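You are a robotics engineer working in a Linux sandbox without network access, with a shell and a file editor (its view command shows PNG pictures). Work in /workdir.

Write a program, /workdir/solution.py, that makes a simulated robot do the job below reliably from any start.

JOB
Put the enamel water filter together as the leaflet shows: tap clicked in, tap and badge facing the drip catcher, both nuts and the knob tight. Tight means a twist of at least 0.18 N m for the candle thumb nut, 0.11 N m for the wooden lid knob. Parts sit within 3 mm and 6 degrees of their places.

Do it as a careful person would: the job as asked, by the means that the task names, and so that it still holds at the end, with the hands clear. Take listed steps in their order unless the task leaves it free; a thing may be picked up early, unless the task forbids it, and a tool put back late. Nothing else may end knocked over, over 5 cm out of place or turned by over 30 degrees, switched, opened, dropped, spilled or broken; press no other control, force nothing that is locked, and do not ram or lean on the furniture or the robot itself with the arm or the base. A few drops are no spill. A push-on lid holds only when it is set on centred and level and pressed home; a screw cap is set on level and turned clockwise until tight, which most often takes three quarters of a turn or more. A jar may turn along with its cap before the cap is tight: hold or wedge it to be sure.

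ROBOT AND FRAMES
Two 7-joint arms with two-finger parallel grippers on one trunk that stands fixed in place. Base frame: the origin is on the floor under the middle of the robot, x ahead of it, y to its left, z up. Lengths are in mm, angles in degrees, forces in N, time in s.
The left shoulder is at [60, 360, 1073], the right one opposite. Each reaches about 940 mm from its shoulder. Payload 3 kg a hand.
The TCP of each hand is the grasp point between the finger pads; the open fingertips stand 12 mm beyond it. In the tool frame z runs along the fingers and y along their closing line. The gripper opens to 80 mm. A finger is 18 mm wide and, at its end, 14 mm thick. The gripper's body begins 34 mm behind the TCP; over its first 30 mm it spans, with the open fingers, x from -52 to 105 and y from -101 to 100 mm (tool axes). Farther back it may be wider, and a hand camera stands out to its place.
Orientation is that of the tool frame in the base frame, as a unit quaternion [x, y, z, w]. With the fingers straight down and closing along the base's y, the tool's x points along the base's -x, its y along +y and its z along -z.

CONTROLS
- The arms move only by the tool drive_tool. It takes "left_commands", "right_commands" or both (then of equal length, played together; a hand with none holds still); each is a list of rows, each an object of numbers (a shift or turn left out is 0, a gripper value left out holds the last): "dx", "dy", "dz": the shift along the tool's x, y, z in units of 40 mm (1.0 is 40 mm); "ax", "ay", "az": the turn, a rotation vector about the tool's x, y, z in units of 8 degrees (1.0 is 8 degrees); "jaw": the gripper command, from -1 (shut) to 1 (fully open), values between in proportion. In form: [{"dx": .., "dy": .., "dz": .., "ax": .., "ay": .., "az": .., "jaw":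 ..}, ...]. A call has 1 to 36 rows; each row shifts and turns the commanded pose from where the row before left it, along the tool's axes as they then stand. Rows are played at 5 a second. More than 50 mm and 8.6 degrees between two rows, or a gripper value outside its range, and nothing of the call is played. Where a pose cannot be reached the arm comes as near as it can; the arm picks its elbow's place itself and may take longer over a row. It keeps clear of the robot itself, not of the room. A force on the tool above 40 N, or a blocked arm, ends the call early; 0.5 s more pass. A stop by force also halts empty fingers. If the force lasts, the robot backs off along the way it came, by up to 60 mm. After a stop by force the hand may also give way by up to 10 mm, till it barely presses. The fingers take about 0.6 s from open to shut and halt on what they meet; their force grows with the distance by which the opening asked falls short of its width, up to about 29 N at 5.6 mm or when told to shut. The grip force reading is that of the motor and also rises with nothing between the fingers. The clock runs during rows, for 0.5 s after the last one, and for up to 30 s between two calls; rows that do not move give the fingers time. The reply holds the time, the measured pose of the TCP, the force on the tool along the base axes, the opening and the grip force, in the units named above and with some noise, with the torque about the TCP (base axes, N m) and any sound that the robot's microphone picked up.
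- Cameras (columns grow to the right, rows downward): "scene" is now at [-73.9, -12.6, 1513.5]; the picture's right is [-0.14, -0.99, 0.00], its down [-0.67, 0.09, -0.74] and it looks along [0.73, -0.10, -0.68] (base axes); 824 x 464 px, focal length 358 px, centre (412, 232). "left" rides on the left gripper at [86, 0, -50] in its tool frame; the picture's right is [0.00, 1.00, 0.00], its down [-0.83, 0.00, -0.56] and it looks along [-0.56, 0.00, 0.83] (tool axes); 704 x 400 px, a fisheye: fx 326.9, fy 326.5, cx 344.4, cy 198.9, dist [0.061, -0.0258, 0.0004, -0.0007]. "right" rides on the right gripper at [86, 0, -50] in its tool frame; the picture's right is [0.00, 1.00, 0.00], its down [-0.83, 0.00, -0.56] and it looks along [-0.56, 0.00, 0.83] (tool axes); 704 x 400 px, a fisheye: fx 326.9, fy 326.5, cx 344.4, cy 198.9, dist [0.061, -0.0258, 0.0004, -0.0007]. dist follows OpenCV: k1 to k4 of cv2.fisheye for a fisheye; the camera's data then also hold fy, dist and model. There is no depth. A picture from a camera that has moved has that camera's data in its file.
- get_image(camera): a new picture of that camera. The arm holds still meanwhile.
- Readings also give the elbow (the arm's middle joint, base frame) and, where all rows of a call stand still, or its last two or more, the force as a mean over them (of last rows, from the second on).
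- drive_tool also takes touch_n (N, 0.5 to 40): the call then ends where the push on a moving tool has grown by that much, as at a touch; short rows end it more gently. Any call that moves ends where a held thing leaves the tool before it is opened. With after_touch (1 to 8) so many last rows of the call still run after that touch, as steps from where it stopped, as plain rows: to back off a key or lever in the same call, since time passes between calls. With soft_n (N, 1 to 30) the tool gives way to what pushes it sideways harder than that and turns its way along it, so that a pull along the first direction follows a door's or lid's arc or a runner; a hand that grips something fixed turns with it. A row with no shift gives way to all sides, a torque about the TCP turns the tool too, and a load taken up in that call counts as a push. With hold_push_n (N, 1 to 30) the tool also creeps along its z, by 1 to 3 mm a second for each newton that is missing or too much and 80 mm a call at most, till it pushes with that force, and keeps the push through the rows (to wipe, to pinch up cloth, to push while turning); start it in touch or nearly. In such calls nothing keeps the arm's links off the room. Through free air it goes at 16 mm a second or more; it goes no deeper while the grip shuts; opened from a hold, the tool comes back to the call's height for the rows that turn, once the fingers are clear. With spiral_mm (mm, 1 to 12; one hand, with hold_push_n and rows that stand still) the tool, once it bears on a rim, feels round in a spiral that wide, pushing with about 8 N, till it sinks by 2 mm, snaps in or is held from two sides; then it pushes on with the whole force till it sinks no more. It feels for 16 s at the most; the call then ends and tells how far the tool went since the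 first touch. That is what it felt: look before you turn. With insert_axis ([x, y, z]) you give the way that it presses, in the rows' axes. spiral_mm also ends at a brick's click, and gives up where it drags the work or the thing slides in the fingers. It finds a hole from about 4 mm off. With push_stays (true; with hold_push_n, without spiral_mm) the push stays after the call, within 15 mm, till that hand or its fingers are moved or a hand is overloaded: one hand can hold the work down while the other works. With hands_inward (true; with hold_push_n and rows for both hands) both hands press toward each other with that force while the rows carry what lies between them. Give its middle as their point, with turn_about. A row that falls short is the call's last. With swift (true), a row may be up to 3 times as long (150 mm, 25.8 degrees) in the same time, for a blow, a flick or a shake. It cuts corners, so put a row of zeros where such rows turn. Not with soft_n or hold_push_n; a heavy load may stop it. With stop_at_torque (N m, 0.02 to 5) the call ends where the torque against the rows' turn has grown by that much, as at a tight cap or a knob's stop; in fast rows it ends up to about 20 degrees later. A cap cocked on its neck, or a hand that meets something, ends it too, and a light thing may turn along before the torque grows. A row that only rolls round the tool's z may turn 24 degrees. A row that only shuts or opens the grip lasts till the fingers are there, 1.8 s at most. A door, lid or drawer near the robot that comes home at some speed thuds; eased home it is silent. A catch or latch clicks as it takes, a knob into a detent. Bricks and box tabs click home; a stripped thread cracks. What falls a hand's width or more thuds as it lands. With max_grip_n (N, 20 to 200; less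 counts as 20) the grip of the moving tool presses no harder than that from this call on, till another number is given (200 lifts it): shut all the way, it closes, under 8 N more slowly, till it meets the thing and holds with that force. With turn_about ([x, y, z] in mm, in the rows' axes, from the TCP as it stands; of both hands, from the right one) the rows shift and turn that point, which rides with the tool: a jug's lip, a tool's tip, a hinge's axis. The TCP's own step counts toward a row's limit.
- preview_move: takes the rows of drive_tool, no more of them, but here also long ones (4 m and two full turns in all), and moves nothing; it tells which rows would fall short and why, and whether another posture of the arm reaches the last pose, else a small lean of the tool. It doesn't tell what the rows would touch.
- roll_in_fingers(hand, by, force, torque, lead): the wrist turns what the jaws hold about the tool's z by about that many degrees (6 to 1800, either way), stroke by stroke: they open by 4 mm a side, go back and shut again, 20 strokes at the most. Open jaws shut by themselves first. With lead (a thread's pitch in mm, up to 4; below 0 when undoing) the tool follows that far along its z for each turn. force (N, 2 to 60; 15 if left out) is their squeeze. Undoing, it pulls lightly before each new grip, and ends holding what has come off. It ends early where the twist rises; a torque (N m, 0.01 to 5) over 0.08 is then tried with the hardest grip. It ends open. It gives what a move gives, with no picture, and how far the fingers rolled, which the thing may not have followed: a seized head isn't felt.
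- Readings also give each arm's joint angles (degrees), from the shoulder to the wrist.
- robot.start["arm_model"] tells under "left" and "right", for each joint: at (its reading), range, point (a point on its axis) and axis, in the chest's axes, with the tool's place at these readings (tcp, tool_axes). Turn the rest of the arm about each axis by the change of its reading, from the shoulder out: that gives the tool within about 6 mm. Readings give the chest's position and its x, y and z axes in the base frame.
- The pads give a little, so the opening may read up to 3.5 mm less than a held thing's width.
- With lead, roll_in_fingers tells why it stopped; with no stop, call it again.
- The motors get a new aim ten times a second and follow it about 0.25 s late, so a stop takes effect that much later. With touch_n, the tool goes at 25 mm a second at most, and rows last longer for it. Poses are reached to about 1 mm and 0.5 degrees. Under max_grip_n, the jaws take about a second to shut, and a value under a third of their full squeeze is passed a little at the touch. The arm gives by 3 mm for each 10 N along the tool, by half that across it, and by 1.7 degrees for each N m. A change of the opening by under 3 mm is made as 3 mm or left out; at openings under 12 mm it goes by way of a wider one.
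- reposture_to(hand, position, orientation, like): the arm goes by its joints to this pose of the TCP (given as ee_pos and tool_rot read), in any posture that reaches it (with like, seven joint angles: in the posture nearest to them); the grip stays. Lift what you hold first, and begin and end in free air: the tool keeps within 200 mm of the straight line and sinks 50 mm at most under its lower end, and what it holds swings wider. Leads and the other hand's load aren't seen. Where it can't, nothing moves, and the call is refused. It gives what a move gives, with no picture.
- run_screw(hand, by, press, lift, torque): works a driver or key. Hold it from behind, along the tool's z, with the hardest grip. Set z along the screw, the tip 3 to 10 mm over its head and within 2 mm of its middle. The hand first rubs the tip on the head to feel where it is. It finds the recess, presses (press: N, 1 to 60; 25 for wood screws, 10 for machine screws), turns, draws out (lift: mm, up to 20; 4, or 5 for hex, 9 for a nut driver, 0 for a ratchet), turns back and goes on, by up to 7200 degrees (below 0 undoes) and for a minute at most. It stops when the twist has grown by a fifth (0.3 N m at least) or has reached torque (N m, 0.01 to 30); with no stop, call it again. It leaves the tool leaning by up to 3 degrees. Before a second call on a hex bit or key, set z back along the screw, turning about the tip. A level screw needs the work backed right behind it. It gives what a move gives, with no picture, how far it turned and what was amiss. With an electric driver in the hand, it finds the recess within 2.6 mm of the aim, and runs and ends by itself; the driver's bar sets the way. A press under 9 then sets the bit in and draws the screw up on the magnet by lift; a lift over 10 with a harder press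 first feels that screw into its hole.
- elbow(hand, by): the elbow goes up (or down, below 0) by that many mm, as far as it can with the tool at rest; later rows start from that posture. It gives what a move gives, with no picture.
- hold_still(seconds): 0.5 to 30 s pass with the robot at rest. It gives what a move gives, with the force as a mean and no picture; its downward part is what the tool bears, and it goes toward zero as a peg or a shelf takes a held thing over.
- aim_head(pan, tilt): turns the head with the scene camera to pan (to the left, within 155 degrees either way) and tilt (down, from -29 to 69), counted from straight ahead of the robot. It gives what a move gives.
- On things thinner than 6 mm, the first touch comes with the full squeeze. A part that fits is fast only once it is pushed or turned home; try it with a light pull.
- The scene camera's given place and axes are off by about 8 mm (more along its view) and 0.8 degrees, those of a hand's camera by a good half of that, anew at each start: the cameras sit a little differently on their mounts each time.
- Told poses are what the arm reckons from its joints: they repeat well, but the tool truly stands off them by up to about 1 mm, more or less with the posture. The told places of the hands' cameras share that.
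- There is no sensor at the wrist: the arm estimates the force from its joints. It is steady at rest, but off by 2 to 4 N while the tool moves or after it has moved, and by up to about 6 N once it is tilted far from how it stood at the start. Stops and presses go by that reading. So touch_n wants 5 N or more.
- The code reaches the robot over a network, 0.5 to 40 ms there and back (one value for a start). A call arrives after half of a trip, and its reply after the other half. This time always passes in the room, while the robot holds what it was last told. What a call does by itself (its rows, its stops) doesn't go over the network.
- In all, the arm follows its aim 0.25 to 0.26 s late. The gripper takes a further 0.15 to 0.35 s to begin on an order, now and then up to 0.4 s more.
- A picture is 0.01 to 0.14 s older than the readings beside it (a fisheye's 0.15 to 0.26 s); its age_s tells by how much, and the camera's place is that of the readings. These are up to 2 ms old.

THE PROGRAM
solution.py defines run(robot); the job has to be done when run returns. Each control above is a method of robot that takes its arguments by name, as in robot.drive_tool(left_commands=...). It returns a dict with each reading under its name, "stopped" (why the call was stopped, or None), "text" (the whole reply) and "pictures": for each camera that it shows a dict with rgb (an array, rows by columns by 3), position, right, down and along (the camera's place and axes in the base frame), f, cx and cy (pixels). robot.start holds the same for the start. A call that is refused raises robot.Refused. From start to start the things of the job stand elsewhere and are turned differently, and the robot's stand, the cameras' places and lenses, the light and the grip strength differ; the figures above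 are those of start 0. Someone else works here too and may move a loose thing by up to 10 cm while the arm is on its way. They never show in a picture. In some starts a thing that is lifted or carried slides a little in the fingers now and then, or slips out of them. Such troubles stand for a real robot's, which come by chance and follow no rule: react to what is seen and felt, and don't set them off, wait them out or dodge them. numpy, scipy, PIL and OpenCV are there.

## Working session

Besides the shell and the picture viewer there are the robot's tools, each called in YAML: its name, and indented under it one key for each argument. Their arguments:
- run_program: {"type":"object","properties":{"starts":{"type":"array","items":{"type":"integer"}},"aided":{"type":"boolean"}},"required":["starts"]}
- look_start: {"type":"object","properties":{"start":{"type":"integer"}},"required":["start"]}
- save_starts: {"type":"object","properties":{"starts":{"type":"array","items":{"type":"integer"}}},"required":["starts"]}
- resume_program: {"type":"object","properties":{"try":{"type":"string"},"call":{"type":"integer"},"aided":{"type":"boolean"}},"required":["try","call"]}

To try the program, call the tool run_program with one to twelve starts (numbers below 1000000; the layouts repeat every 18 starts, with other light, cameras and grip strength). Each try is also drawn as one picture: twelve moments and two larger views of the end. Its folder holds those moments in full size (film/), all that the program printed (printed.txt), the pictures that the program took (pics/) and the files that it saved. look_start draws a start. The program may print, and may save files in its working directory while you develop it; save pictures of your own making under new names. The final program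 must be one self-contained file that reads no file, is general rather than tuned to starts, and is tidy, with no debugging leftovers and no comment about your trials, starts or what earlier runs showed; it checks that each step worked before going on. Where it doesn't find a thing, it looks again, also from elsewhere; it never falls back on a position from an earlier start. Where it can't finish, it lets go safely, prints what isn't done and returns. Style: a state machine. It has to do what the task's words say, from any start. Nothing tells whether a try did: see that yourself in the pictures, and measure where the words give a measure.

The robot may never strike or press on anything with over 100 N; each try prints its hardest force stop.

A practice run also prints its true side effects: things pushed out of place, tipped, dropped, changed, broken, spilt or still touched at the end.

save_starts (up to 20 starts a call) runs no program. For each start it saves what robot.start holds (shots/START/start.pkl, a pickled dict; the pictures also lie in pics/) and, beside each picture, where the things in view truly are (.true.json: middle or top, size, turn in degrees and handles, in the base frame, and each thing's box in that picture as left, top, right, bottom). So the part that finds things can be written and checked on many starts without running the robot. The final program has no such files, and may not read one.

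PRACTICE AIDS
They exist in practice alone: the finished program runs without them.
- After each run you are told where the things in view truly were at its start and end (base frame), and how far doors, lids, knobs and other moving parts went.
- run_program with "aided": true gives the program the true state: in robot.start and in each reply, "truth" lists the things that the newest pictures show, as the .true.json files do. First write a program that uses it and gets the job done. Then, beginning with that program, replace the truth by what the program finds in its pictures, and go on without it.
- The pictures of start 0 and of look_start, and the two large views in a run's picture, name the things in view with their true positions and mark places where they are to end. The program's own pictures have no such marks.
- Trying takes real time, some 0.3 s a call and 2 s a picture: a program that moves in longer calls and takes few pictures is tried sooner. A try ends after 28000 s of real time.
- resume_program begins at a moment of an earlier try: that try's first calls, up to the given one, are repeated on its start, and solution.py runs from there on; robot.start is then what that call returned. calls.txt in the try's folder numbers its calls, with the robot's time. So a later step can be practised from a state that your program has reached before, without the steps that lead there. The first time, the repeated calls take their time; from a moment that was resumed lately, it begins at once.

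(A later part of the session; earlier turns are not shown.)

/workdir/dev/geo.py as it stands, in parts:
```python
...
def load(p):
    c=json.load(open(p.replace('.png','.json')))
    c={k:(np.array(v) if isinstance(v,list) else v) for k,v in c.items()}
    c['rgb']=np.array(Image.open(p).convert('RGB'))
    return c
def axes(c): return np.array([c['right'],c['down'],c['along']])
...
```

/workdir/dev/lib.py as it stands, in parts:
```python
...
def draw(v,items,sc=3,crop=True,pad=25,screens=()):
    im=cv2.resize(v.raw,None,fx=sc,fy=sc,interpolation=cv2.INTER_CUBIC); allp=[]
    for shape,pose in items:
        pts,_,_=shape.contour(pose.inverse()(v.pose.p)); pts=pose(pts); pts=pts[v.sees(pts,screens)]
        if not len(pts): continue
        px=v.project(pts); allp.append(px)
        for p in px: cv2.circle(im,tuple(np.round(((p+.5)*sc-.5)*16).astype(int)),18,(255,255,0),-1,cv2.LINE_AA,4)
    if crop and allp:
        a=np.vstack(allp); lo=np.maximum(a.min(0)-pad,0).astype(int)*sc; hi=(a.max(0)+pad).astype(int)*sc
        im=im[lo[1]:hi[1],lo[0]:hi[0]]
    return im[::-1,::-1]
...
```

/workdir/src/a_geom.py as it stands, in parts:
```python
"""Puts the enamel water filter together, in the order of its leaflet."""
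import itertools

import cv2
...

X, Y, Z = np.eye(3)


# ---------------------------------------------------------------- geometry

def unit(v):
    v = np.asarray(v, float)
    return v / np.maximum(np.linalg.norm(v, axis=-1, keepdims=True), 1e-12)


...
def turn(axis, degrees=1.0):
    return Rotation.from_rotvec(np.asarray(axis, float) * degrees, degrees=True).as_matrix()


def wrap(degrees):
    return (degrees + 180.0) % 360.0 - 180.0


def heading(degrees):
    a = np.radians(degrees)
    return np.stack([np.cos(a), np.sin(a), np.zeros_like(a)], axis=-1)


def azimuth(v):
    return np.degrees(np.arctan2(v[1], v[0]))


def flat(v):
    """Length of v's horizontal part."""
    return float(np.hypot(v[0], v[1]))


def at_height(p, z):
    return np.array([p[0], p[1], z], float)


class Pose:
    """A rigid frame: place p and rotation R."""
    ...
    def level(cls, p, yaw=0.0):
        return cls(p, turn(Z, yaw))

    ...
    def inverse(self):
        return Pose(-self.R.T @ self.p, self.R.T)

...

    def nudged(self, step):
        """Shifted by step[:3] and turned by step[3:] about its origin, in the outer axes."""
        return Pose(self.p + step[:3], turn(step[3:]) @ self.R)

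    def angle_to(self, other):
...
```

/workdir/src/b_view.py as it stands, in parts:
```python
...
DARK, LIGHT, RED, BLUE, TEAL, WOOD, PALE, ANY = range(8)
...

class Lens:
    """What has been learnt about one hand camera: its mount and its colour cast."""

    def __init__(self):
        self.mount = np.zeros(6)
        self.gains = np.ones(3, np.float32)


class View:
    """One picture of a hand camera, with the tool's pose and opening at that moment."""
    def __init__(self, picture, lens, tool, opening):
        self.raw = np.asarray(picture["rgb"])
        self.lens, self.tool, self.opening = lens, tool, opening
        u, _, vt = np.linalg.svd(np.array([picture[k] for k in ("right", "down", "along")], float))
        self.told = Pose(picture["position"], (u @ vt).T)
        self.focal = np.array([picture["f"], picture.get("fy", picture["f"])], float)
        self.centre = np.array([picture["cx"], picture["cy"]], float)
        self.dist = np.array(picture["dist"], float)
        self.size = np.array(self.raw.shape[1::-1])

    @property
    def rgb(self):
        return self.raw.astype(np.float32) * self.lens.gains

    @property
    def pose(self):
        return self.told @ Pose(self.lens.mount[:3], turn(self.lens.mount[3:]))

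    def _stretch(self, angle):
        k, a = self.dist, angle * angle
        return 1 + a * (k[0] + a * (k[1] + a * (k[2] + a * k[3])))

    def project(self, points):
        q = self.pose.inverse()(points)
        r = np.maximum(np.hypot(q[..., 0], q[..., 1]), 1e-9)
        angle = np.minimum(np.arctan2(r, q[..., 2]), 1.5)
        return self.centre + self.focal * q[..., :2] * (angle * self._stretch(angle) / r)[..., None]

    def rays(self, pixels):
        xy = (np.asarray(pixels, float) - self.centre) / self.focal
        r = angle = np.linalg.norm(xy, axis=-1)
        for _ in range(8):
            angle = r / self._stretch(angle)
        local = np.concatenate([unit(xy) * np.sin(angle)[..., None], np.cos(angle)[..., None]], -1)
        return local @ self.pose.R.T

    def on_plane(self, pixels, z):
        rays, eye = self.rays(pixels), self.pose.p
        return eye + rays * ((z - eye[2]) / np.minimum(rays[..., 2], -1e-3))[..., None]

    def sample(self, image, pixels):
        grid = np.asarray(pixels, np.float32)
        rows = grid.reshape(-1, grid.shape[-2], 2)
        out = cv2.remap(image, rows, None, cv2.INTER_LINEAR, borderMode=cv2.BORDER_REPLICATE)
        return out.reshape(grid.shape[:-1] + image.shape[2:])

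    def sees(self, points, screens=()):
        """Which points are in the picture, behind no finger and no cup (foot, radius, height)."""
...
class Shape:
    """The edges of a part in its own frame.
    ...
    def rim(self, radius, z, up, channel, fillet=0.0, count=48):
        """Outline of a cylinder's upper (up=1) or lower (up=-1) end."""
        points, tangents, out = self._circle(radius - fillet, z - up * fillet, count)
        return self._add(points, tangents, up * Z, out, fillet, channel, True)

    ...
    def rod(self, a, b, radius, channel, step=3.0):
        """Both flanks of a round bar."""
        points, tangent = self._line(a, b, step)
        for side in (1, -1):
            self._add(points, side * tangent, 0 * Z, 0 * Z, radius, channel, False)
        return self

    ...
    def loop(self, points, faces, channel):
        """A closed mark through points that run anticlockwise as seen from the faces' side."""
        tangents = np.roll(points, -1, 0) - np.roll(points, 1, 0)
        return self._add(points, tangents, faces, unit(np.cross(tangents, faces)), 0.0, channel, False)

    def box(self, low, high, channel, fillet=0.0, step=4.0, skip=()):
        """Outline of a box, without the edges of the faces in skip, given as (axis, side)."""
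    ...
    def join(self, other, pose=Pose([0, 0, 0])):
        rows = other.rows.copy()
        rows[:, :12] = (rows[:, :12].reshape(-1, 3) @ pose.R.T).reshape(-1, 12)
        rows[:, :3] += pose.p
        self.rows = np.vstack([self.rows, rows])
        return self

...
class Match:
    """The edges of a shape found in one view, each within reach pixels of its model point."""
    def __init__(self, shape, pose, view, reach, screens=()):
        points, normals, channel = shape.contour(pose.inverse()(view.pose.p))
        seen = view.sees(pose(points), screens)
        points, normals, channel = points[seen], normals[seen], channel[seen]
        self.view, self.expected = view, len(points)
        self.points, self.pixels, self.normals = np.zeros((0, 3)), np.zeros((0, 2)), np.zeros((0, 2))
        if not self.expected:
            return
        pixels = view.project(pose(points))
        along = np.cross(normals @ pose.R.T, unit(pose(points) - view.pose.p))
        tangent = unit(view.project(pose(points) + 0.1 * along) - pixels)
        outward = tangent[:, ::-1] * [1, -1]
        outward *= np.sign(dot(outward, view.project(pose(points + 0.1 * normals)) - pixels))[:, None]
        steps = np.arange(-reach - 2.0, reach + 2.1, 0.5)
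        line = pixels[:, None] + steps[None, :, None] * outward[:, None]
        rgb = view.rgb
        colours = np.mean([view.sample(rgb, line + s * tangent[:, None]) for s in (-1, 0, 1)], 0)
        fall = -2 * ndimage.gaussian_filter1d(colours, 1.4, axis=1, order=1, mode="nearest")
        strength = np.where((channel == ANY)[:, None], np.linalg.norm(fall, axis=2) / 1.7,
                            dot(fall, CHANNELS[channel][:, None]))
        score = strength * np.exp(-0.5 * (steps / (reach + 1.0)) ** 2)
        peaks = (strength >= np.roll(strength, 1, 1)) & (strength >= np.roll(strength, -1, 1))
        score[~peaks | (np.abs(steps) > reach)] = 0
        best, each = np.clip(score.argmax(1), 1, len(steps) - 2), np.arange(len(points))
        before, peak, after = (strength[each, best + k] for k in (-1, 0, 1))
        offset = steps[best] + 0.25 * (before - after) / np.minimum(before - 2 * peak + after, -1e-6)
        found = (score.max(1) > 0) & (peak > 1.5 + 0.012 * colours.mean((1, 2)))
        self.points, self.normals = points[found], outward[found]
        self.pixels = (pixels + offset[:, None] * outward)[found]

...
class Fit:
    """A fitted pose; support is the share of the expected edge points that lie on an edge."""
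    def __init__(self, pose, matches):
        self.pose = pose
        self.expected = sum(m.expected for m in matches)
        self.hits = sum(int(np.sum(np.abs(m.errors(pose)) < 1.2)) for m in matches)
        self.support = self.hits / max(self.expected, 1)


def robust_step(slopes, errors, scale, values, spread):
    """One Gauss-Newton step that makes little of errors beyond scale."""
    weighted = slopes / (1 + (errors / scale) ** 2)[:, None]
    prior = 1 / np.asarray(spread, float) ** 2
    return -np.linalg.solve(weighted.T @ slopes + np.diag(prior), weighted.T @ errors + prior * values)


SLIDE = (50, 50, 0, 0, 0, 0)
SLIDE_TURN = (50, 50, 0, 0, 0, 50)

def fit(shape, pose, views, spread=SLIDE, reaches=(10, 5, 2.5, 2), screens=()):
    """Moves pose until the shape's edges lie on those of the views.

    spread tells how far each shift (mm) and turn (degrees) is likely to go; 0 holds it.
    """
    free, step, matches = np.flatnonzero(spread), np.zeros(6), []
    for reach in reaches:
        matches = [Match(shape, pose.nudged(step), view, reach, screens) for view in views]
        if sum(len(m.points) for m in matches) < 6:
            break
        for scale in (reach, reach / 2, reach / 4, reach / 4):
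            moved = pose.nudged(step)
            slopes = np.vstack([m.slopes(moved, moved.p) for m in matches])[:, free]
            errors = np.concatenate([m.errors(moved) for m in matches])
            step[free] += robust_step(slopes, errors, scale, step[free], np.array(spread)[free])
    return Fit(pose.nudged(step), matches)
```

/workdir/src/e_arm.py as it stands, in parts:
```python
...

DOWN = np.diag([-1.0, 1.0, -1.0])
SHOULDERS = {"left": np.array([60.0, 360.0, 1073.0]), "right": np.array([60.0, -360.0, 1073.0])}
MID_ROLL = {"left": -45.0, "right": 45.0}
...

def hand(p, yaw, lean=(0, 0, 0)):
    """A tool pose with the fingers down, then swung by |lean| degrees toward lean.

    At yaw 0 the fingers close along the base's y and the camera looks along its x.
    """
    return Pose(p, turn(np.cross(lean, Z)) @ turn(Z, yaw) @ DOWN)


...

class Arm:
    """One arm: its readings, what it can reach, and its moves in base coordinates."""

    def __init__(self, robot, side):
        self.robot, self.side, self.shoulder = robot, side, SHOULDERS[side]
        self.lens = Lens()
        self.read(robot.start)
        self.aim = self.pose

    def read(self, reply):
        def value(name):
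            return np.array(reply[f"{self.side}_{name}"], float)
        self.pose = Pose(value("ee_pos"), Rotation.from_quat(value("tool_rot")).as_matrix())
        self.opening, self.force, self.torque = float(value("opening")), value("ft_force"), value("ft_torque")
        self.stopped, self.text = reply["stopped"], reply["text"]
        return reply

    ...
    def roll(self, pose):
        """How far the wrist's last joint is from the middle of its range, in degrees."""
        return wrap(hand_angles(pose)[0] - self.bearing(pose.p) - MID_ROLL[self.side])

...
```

```bash
cd /workdir; python3 - <<'EOF'
s=open('src/a_geom.py').read()
s=s.replace("import itertools\n","import contextlib\nimport functools\nimport itertools\n")
s=s.replace("X, Y, Z = np.eye(3)\n",'''X, Y, Z = np.eye(3)
TABLE = 730.0


class Setback(Exception):
    """A step did not work out; its text says what was seen or felt."""
''')
s=s.replace('''    def nudged(self, step):
        """Shifted by step[:3] and turned by step[3:] about its origin, in the outer axes."""
        return Pose(self.p + step[:3], turn(step[3:]) @ self.R)
''','''    def nudged(self, step, frame=None):
        """Shifted by step[:3] and turned by step[3:] in a frame (by default a level one at p)."""
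        frame = frame or Pose(self.p)
        return frame @ Pose(step[:3], turn(step[3:])) @ frame.inverse() @ self

    def distance_to(self, other):
        return float(np.linalg.norm(self.p - other.p))
''')
open('src/a_geom.py','w').write(s)
s=open('src/b_view.py').read()
s=s.replace('''    @property
    def rgb(self):
        return self.raw.astype(np.float32) * self.lens.gains
''','''    @property
    def rgb(self):
        return self.raw.astype(np.float32) * self.lens.gains

    def masks(self):
        """How much each pixel looks like each colour, from 0 to 1."""
        hsv = cv2.cvtColor(cv2.GaussianBlur(self.rgb, (0, 0), 0.8), cv2.COLOR_RGB2HSV)
        hue, saturation, value = cv2.split(hsv)
        masks = {colour: np.clip((width - np.abs(wrap(hue - middle))) / 4, 0, 1) * (value > 25)
                 * np.clip((saturation - least) / 0.1, 0, 1)
                 for colour, (middle, width, least) in HUES.items()}
        around = cv2.morphologyEx(value, cv2.MORPH_CLOSE, np.ones((25, 25), np.uint8))
        masks[DARK] = np.clip((0.82 - value / (around + 1)) / 0.25, 0, 1) * (saturation < 0.45)
        masks[PALE] = (saturation < 0.085) & (value > 40)
        return {colour: np.pad(mask[1:-1, 1:-1], 1).astype(np.float32) for colour, mask in masks.items()}

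    def balance(self):
        """Sets the lens's gains so that the table comes out grey."""
        patch = np.stack(np.meshgrid(np.arange(560, 950, 8), np.arange(-400, 600, 8), TABLE), -1)[:, :, 0]
        colours = self.sample(self.raw, self.project(patch))[self.sees(patch)].astype(np.float32)
        table = np.median(colours[np.ptp(colours, axis=1) < 0.25 * colours.max(1)], 0)
        self.lens.gains = (table.mean() / table).astype(np.float32)
''')
s=s.replace('''

class Lens:''','''HUES = {RED: (2, 15, 0.45), WOOD: (25, 14, 0.3), BLUE: (225, 22, 0.35), TEAL: (178, 22, 0.18)}


class Lens:''',1)
a=s.index("def fit(shape")
s=s[:a]+'''def fit(shape, pose, views, spread=SLIDE, reaches=(10, 5, 2.5, 2), screens=(), frame=None):
    """Moves pose until the shape's edges lie on those of the views.

    spread tells how far each shift (mm) and turn (degrees) in frame is likely to go; 0 holds it.
    """
    frame = frame or Pose(pose.p)
    free, step, matches = np.flatnonzero(spread), np.zeros(6), []
    for reach in reaches:
        matches = [Match(shape, pose.nudged(step, frame), view, reach, screens) for view in views]
        if sum(len(m.points) for m in matches) < 6:
            break
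        for scale in (reach, reach / 2, reach / 4):
            moved = pose.nudged(step, frame)
            slopes = np.vstack([m.slopes(moved, frame(step[:3])) for m in matches])
            slopes = (slopes.reshape(-1, 3) @ frame.R).reshape(-1, 6)[:, free]
            errors = np.concatenate([m.errors(moved) for m in matches])
            step[free] += robust_step(slopes, errors, scale, step[free], np.array(spread)[free])
    return Fit(pose.nudged(step, frame), matches)
'''
s=s.replace('''        self.support = self.hits / max(self.expected, 1)
''','''        self.support = self.hits / max(self.expected, 1)
        self.merit = self.hits - 0.5 * self.expected

    @property
    def good(self):
        return self.support > 0.6 and self.hits >= 12
''')
s=s.replace('''        rgb = view.rgb
        colours = np.mean([view.sample(rgb, line + s * tangent[:, None]) for s in (-1, 0, 1)], 0)
''','''        strips = [view.sample(view.smooth, line + s * tangent[:, None]) for s in (-1, 0, 1)]
        colours = np.mean(strips, 0) * view.lens.gains
''').replace("view.smooth","view.rgb")
s=s.replace('''        self.raw = np.asarray(picture["rgb"])
''','''        self.rgb = np.asarray(picture["rgb"], np.float32)
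''').replace("self.raw.shape","self.rgb.shape")
s=s.replace('''    @property
    def rgb(self):
        return self.raw.astype(np.float32) * self.lens.gains

''','')
s=s.replace("cv2.GaussianBlur(self.rgb, (0, 0), 0.8)","cv2.GaussianBlur(self.rgb * self.lens.gains, (0, 0), 0.8)")
s=s.replace("self.sample(self.raw, self.project(patch))[self.sees(patch)].astype(np.float32)","self.sample(self.rgb, self.project(patch))[self.sees(patch)]")
open('src/b_view.py','w').write(s)
s=open('dev/lib.py').read()
s=s.replace("cv2.resize(v.raw,","cv2.resize(v.rgb.astype(np.uint8),").replace("[a-d]_","[a-f]_")
open('dev/lib.py','w').write(s)
EOF
cat > src/c_parts.py <<'EOF'


# ---------------------------------------------------------------- the parts

DOWN = np.diag([-1.0, 1.0, -1.0])
RIM_RADIUS, POT_HEIGHT, ROD_OFFSET, ROD_TOP = 83.6, 120.0, 39.0, 108.0
SEAT, FRAME = np.array([42.8, 0, 66.0]), np.array([-102.7, 0, 14.0])
STEM_HEIGHT, SOCKET_MOUTH = 34.2, 104.4


def hand(p, yaw, lean=(0, 0, 0)):
    """A tool pose with the fingers down, then swung by |lean| degrees toward lean.

    At yaw 0 the fingers close along the base's y and the camera looks along its x.
    """
    return Pose(p, turn(np.cross(lean, Z)) @ turn(Z, yaw) @ DOWN)


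def hand_angles(pose):
    """The yaw and lean of hand() for a tool pose."""
    fingers = pose.R[:, 2]
    lean = unit(at_height(fingers, 0)) * np.degrees(np.arctan2(flat(fingers), -fingers[2]))
    return azimuth((turn(np.cross(Z, lean)) @ pose.R @ DOWN)[:, 0]), lean


def pinch(p, yaw, lean=0.0):
    """A tool pose whose fingers close along a level line."""
    return hand(p, yaw, lean * heading(yaw))


def outside(*excess):
    """Signed distance to a solid, from the excess over each of its bounds."""
    excess = np.stack(excess)
    return np.linalg.norm(np.maximum(excess, 0), axis=0) + np.minimum(excess.max(0), 0)


class Drum:
    """An upright cylinder or tube."""

    def __init__(self, radius, low, high, bore=-1e3, x=0.0, y=0.0):
        self.radius, self.low, self.high, self.bore, self.centre = radius, low, high, bore, [x, y, 0]

    def distance(self, points):
        r, z = np.linalg.norm((points - self.centre)[:, :2], axis=1), points[:, 2]
        return outside(np.maximum(r - self.radius, self.bore - r), np.maximum(self.low - z, z - self.high))

    def cloud(self):
        ring = heading(np.linspace(0, 360, 8 + int(self.radius / 4), endpoint=False)) * self.radius
        heights = np.linspace(self.low, self.high, 2 + int((self.high - self.low) / 40))
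        return np.vstack([ring + self.centre + Z * z for z in heights])


class Block:
    def __init__(self, low, high):
        self.low, self.high = np.array(low, float), np.array(high, float)

    def distance(self, points):
        return outside(*np.maximum(self.low - points, points - self.high).T)

    def cloud(self):
        spans = [np.linspace(a, b, 2 + int((b - a) / 30)) for a, b in zip(self.low, self.high)]
        return np.array(list(itertools.product(*spans)))


def annulus(inner, outer, centre=0.0):
    return lambda x, y: (np.hypot(x - centre, y) >= inner) & (np.hypot(x - centre, y) <= outer)


def oblong(half_x, half_y, hole=(0, 0), centre=0.0):
    return lambda x, y: ((np.abs(x - centre) <= half_x) & (np.abs(y) <= half_y)
                         & ((np.abs(x - centre) >= hole[0]) | (np.abs(y) >= hole[1])))


class Kind:
    """What all parts of one kind share. Its frame has the origin under the part's middle.

    patches (colour, height, weight, region) tell how it looks from afar, at each of yaws; shape
    holds its edges, solids its bulk and cups (foot, radius, height) what it hides. grips are tool
    poses on it, width what the jaws read there, and mark the edges that tell a pot's yaw.
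    """

    def __init__(self, name, shape, solids, patches=(), yaws=(0,), cups=(), grips=(), width=0.0, mark=None):
        self.name, self.shape, self.solids, self.patches = name, shape, solids, patches
        self.yaws, self.cups, self.grips, self.width, self.mark = yaws, cups, grips, width, mark
        self.cloud = np.vstack([solid.cloud() for solid in solids])
        self.radius = np.linalg.norm(self.cloud[:, :2], axis=1).max()
        self.round = len(yaws) == 1
        self.spread = SLIDE if self.round else SLIDE_TURN

    def distance(self, pose, points):
        local = pose.inverse()(points)
        return np.min([solid.distance(local) for solid in self.solids], 0)


def round_grips(height, leans):
    return [pinch(Z * max(height, 13.5 + abs(lean) / 12), yaw, lean)
            for yaw in range(0, 360, 15) for lean in leans]


def puck_kind(name, radius, height, hole, colour, width, grip_height):
    shape = Shape().rim(radius, height, 1, colour, 1.3).rim(radius, 0, -1, colour, 1.3)
    if hole:
        shape.ring(hole, height, -1, colour, count=12)
    patches = [(colour, height, 1, annulus(hole + 2, radius - 2)), (colour, height / 2, -1, annulus(25, 31))]
    return Kind(name, shape, [Drum(radius, 0, height)], patches, width=width,
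                grips=round_grips(grip_height, (0, 20, -20, -35, -50)))


def candle_kind():
    shape = Shape().rim(22.75, 72, 1, BLUE, 1).rim(22.75, 66, -1, BLUE, 1).rim(22.75, 0, -1, BLUE, 1)
    patches = [(BLUE, 72, 1, annulus(12, 21)), (BLUE, 69, -1, annulus(29, 35))]
    return Kind("filter candle", shape.ring(4.75, 72, -1, BLUE, count=12), [Drum(22.75, 0, 72)], patches,
                cups=[(0 * Z, 20, 69)], grips=round_grips(68, (0, 20, -20, 35, -35, -50)), width=42.7)


def pot_kind(name, mark, extras):
    shape = Shape().ring(83.65, 118.15, 1, DARK, 1.87, 60).ring(83.65, 118.15, -1, DARK, 1.87, 60)
    patches = [(DARK, 118, 1.3, annulus(81.5, 85.8)), (DARK, 118, -1, annulus(66, 76))]
    grips = [pinch(heading(side) * RIM_RADIUS + Z * height, side + way, lean)
             for side in range(0, 360, 15) for way in (90, -90)
             for lean, height in ((0, 100), (15, 102), (-15, 102), (30, 109), (-30, 109))]
    solids = [Drum(85.5, 0, POT_HEIGHT, 80), Drum(50, 0, 14)] + extras
    return Kind(name, shape, solids, patches, cups=[(0 * Z, 81.5, 116)], grips=grips, width=3.8, mark=mark)


def tank_kind():
    socket = Shape().ring(12.9, SOCKET_MOUTH, 1, ANY, count=24).ring(8.8, SOCKET_MOUTH, -1, ANY, count=24)
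    socket.rod(Z * 89, Z * 103, 12.9, ANY, step=2)
    mark = Shape().join(socket, Pose(Z * STEM_HEIGHT, turn(Y, -90)))
    return pot_kind("tank", mark, [Block([-SOCKET_MOUTH, -13, 21], [-85, 13, 47])])


def chamber_kind():
    around = np.radians(np.arange(0, 360, 9))
    out = heading(180 + 15.8 * np.cos(around))
    mark = Shape().loop(out * 85.4 + np.outer(67.7 + 11.3 * np.sin(around), Z), out, PALE)
    for y in (ROD_OFFSET, -ROD_OFFSET):
        mark.rod([0, y, 60], [0, y, ROD_TOP - 1], 3.9, ANY, step=4)
    return pot_kind("top chamber", mark, [Drum(4, 0, ROD_TOP, y=y) for y in (ROD_OFFSET, -ROD_OFFSET)])


def lid_kind():
    shape = Shape().ring(85.3, 8.5, 1, DARK, 1.9, 90)
    patches = [(TEAL, 14, 1.1, annulus(30, 80)), (TEAL, 10, -1, annulus(95, 105))]
    solids = [Drum(87, 0, 14), Drum(55, 0, 23), Drum(12, 0, 39), Drum(4, 0, 51)]
    return Kind("lid", shape, solids, patches, cups=[(Z * 9, 84, 3)], width=23.5,
                grips=round_grips(40, (0, 10, 20, -10, -20, -30)))


def stand_kind():
    shape = Shape().box([-142.5, -100.3, 0], [142.5, 100.3, 14.5], WOOD, 5, step=8, skip=[(0, 1)])
    seat = Shape().rim(97.2, 73.8, 1, WOOD, 1.4, 64).ring(90.5, 73.8, -1, LIGHT, count=48)
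    shape.join(seat, Pose(at_height(SEAT, 0)))
    solids = [Block([-142.5, -100, 0], [142.5, 100, 14]), Drum(97.3, 54, 74, 87, x=SEAT[0]),
              Drum(88, 14, 66, x=SEAT[0])]
    for side in (1, -1):
        y, (front, back) = side * 46.8, FRAME[0] + np.array([-26.5, 26.5])
        shape.mark([front, y, 20.5], [back, y, 20.5], Z, -side * Y, LIGHT, step=6)
        for x, inward in ((front, X), (back, -X)):
            shape.mark([x, y, 20.5], [x, side * 15, 20.5], Z, inward, LIGHT, step=6)
    patches = [(WOOD, 14, 0.5, oblong(138, 96)), (WOOD, 72, 0.6, annulus(0, 93, SEAT[0])),
               (WOOD, 7, -1.2, oblong(82, 124, (66, 108), -85))]
    grips = [pinch([-114, 0, 27.5], yaw) for yaw in (0, 180)]
    return Kind("stand", shape, solids, patches, range(-40, 41, 8), [(at_height(SEAT, 55), 95, 16)], grips, 67)


def catcher_kind():
    shape = Shape().box([-24.8, -44.8, 0], [24.8, 44.8, 21.8], DARK, 2.8)
    corners = np.array([[21, 41, 22], [-21, 41, 22], [-21, -41, 22], [21, -41, 22]])
    for a, b, outward in zip(corners, np.roll(corners, -1, 0), (Y, -X, -Y, X)):
        shape.mark(a, b, Z, outward, LIGHT, step=5)
    patches = [(DARK, 20, 1.6, oblong(25, 45)), (DARK, 11, -1.6, oblong(46, 66, (37, 57)))]
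    grips = [pinch([0, y, 25], yaw, lean) for y in (30, 0, -30) for yaw in (90, -90) for lean in (0, 20, -20)]
    return Kind("drip catcher", shape, [Block([-25, -45, 0], [25, 45, 22])], patches, range(0, 180, 15),
                grips=grips, width=49.2)


def tap_kind():
    """The tap's origin lies where the table is under it as it lies on its rest, stem along x."""
    stem = Shape().rod(Z * 13, Z * 26, 6.8, ANY, step=2).rim(6.8, 27.7, 1, ANY, 2, count=16)
    shape = Shape().box([-30, -11, 24], [10.3, 11, 44.4], ANY, 1.5, step=3, skip=[(2, 0)])
    shape.box([-24.5, -5.7, 49], [-16.4, 5.7, 75.1], DARK, 3.2, step=2, skip=[(2, 0)])
    shape.join(stem, Pose(Z * STEM_HEIGHT, turn(Y, 90)))
    patches = [(WOOD, 10, 1.0, oblong(24, 22, centre=-9)), (WOOD, 10, -1, annulus(50, 58, -9)),
               (DARK, 66, 0.5, annulus(0, 5, -20.5))]
    solids = [Block([-30, -12, 9], [11, 12, 45]), Block([-25, -6, 45], [-16, 6, 75]),
              Block([11, -7, 27], [28, 7, 41])]
    return Kind("tap", shape, solids, patches, range(0, 360, 15), width=23.8,
                grips=[pinch([-12, 0, 42], 0, lean) for lean in (15, 20, 25, 30)])


STAND, CATCHER, TANK, TAP = stand_kind(), catcher_kind(), tank_kind(), tap_kind()
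CHAMBER, CANDLE, LID = chamber_kind(), candle_kind(), lid_kind()
SEAL = puck_kind("candle seal", 16, 10, 4.5, RED, 28.6, 13.5)
NUT = puck_kind("thumb nut", 15, 14, 4.15, BLUE, 28.7, 14.5)
KNOB = puck_kind("lid knob", 15.8, 22, 0, WOOD, 31, 17)
REST = Kind("tap rest", Shape(), [Block([-33, -22, 0], [15, 22, 24])])


class Part:
    """One part: where it is (None while lost), and its place on the part that takes it."""

    def __init__(self, kind, base=None, place=None):
        self.kind, self.base, self.place = kind, base, place
        self.pose, self.placed = None, False

    @property
    def shape(self):
        return Shape().join(self.kind.shape).join(self.kind.mark) if self.kind.mark else self.kind.shape

    def distance(self, points):
        return self.kind.distance(self.pose, points)

    def gap(self, kind, pose):
        """The least distance to a part of that kind at that pose."""
        apart = flat(pose.p - self.pose.p) - kind.radius - self.kind.radius
        if apart > 80:
            return apart
        return min(self.distance(pose(kind.cloud)).min(), kind.distance(pose, self.pose(self.kind.cloud)).min())
EOF
python3 - <<'EOF'
s=open('/workdir/src/e_arm.py').read()
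a=s.index("def hand(p"); b=s.index("class Arm")
s=s[:a]+s[b:]
s=s.replace("DOWN = np.diag([-1.0, 1.0, -1.0])\n","")
open('/workdir/src/e_arm.py','w').write(s)
EOF
cat > src/d_find.py <<'EOF'


# ---------------------------------------------------------------- finding parts

CELL = 3.0
GRID = np.stack(np.meshgrid(np.arange(470, 1110, CELL), np.arange(-780, 850, CELL), TABLE, indexing="ij"), -1)[:, :, 0]


@functools.cache
def stencil(region, yaw):
    """A patch's region, turned by yaw, as a filter that takes the mean over it."""
    x, y = np.meshgrid(*[np.arange(-70, 71) * CELL] * 2, indexing="ij")
    c, s, _ = heading(yaw)
    inside = region(c * x + s * y, c * y - s * x)
    reach = np.abs(np.argwhere(inside) - 70).max()
    return (inside / inside.sum())[70 - reach:71 + reach, 70 - reach:71 + reach].astype(np.float32)


class Overhead:
    """A view's colours as seen from straight above, on level planes over the table."""

    def __init__(self, view):
        self.view, self.masks, self.pixels = view, view.masks(), {}

    def map(self, colour, height):
        if height not in self.pixels:
            self.pixels[height] = self.view.project(GRID + Z * height)
        return self.view.sample(self.masks[colour], self.pixels[height])

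    def guesses(self, kind, count):
        """The poses on the table at which the kind's colour patches suit best."""
        maps = [weight * self.map(colour, height) for colour, height, weight, _ in kind.patches]
        scores = np.array([sum(cv2.filter2D(plane, -1, stencil(patch[3], yaw), borderType=cv2.BORDER_CONSTANT)
                               for plane, patch in zip(maps, kind.patches)) for yaw in kind.yaws])
        for _ in range(count):
            k, i, j = np.unravel_index(scores.argmax(), scores.shape)
            if scores[k, i, j] < 0.35:
                return
            yield Pose.level(GRID[i, j], kind.yaws[k])
            near = int(np.clip(kind.radius / 2, 15, 40) / CELL)
            alike = np.abs(wrap(np.array(kind.yaws) - kind.yaws[k])) < 20
            scores[alike, max(i - near, 0):i + near + 1, max(j - near, 0):j + near + 1] = 0


def find_mark(kind, pose, views, screens):
    """Fits a pot's yaw by its mark. Where none shows, the mark is taken to be on the hidden side."""
    yaws = np.arange(0, 360, 4)
    poses = [Pose.level(pose.p, yaw) for yaw in yaws]
    matches = [[Match(kind.mark, p, view, 4, screens) for view in views] for p in poses]
    merits = np.array([sum(len(m.points) - 0.5 * m.expected for m in each) for each in matches])
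    merits += 0.1 * ndimage.gaussian_filter1d(merits, 8, mode="wrap")
    peaks = np.flatnonzero(merits == ndimage.maximum_filter1d(merits, 5, mode="wrap"))
    fits = [fit(kind.mark, poses[k], views, (1, 1, 0, 0, 0, 5), (5, 3, 2), screens)
            for k in peaks[np.argsort(-merits[peaks])][:5]]
    best = max(fits, key=lambda found: found.merit)
    best.pose = Pose.level(pose.p, best.pose.yaw)
    return best


def calibrate(sightings, screens):
    """Fits the cameras' mounts to sightings (part, view, its pose as found in that view alone).

    Each view may also be off a little by itself, as the told poses of an arm are.
    """
    parts = list({part: None for part, _, _ in sightings})
    views = list({view: None for _, view, _ in sightings})
    lenses = list({view.lens: None for view in views})
    blocks = {item: slice(6 * k, 6 * k + 6) for k, item in enumerate(lenses + parts + views)}
    spread = np.concatenate([[8, 8, 8, 1, 1, 1]] * len(lenses) + [[0.4] * 3 + [0.04] * 3] * len(views))
    spread = np.insert(spread, 6 * len(lenses), np.concatenate([part.kind.spread for part in parts]) + 1e-4)
    origins = {part: part.pose for part in parts} | {view: view.told for view in views}
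    values = np.zeros(len(spread))
    for reach in (None, 3, 2):
        matches = [(part, Match(part.kind.shape, part.pose if reach else pose, view, reach or 2, screens))
                   for part, view, pose in sightings]
        for scale in (1, 0.5, 0.5) if reach else (30, 10, 4, 2, 1):
            rows = []
            for part, match in matches:
                view, row = match.view, np.zeros((len(match.points), len(values)))
                row[:, blocks[part]] = match.slopes(part.pose, part.pose.p)
                row[:, blocks[view]] = -match.slopes(part.pose, view.pose.p)
                row[:, blocks[view.lens]] = (row[:, blocks[view]].reshape(-1, 3) @ view.told.R).reshape(-1, 6)
                rows.append(row)
            errors = np.concatenate([match.errors(part.pose) for part, match in matches])
            values += robust_step(np.vstack(rows), errors, scale, values, spread)
            for lens in lenses:
                lens.mount = values[blocks[lens]].copy()
            for part in parts:
                part.pose = origins[part].nudged(values[blocks[part]])
            for view in views:
                view.told = origins[view].nudged(values[blocks[view]])
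EOF
cat > dev/s1.py <<'EOF'
from lib import *
import time
def loadsurvey(f):
    lens={'left':Lens(),'right':Lens()}; V=[]; T={}
    for side,pic,p,R,op,truth in pickle.load(open(f,'rb')):
        v=View(pic,lens[side],Pose(p,R),op); v.side=side; V.append(v)
        for t in truth: T[(t['name'],tuple(t['centre']))]=t
    V[3].balance(); V[7].balance()
    return V,list(T.values())
NAMES={STAND:'oak filter stand',CATCHER:'drip catcher',TANK:'enamel t',TAP:'push-in tap',CANDLE:'filter candle',LID:'enamel lid',SEAL:'candle seal',NUT:'candle thumb nut',KNOB:'wooden lid knob'}
if __name__=='__main__':
  res={k:([],[]) for k in NAMES}; t0=time.time(); n=0
  for f in sorted(glob.glob('../runs/*/survey.pkl')):
    V,T=loadsurvey(f)
    for iv,v in enumerate(V):
        o=Overhead(v); n+=1
        for kind,nm in NAMES.items():
            for g in o.guesses(kind,4):
                scr=[(g(a),r,h) for a,r,h in kind.cups]
                r=fit(kind.shape,g,[v],kind.spread,(7,4,2),scr)
                d,t=min((flat(r.pose.p-t['centre']),i) for i,t in enumerate(T) if t['name'].startswith(nm)); t=T[t]
                dy=0 if kind.round else abs(wrap((r.pose.yaw-t['yaw']-90)*(2 if kind is CATCHER else 1)))
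                ok=d<12 and dy<12
                res[kind][not ok].append((round(r.support,2),r.hits,f[8:19],iv,int(d),int(dy)))
  print((time.time()-t0)/n)
  for k,(a,b) in res.items():
    print(k.name,'true',len(a),np.percentile([x[0] for x in a],[5,25,50]),'false',len(b),sorted(b)[::-1][:5])
EOF
cd dev; python3 s1.py
```

```text
1.1977614419800895
stand true 22 [0.23 0.36 0.68] false 177 [(0.65, 41, '031_start6/', 2, 22, 36), (0.55, 33, '031_start17', 6, 32, 38), (0.49, 95, '031_start17', 0, 12, 0), (0.38, 75, '030_start15', 0, 16, 3), (0.33, 51, '031_start17', 1, 32, 2)]
drip catcher true 7 [0.78 0.86 0.87] false 217 [(1.0, 9, '031_start6/', 3, 575, 21), (1.0, 8, '031_start6/', 3, 582, 1), (1.0, 4, '031_start6/', 0, 461, 97), (1.0, 3, '031_start6/', 5, 86, 47), (1.0, 3, '031_start2/', 3, 635, 6)]
tank true 53 [0.44 0.82 0.93] false 27 [(0.92, 71, '031_start6/', 4, 17, 0), (0.89, 107, '031_start17', 7, 17, 0), (0.88, 106, '031_start2/', 0, 19, 0), (0.75, 90, '031_start16', 7, 25, 0), (0.58, 70, '031_start17', 3, 12, 0)]
tap true 14 [0.54 0.64 0.79] false 210 [(1.0, 10, '030_start15', 1, 266, 71), (1.0, 4, '030_start15', 7, 18, 111), (1.0, 1, '031_start0/', 2, 423, 26), (0.92, 11, '030_start15', 7, 17, 26), (0.78, 58, '031_start2/', 7, 12, 28)]
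filter candle true 61 [0.69 0.87 0.93] false 69 [(1.0, 76, '030_start15', 3, 12, 0), (0.89, 74, '031_start2/', 3, 12, 0), (0.71, 48, '031_start16', 6, 14, 0), (0.52, 15, '031_start2/', 4, 270, 0), (0.48, 26, '031_start17', 5, 13, 0)]
lid true 25 [0.42 0.64 0.89] false 193 [(1.0, 90, '031_start17', 3, 12, 0), (0.85, 46, '031_start17', 7, 23, 0), (0.65, 44, '031_start2/', 7, 13, 0), (0.61, 37, '031_start6/', 7, 24, 0), (0.58, 37, '031_start2/', 4, 759, 0)]
candle seal true 60 [0.74 0.9  0.96] false 65 [(1.0, 60, '031_start16', 4, 14, 0), (1.0, 18, '031_start17', 5, 17, 0), (1.0, 18, '031_start17', 5, 17, 0), (0.95, 57, '031_start16', 5, 13, 0), (0.94, 17, '031_start0/', 6, 282, 0)]
thumb nut true 74 [0.68 0.94 1.  ] false 82 [(1.0, 60, '031_start16', 4, 18, 0), (0.72, 18, '031_start16', 3, 86, 0), (0.71, 17, '031_start0/', 3, 84, 0), (0.65, 39, '031_start0/', 3, 259, 0), (0.65, 39, '031_start0/', 3, 259, 0)]
lid knob true 43 [0.26 1.   1.  ] false 181 [(1.0, 48, '031_start2/', 0, 14, 0), (1.0, 48, '031_start2/', 0, 14, 0), (1.0, 48, '031_start17', 4, 13, 0), (1.0, 48, '031_start17', 4, 13, 0), (1.0, 48, '030_start15', 3, 18, 0)]
```

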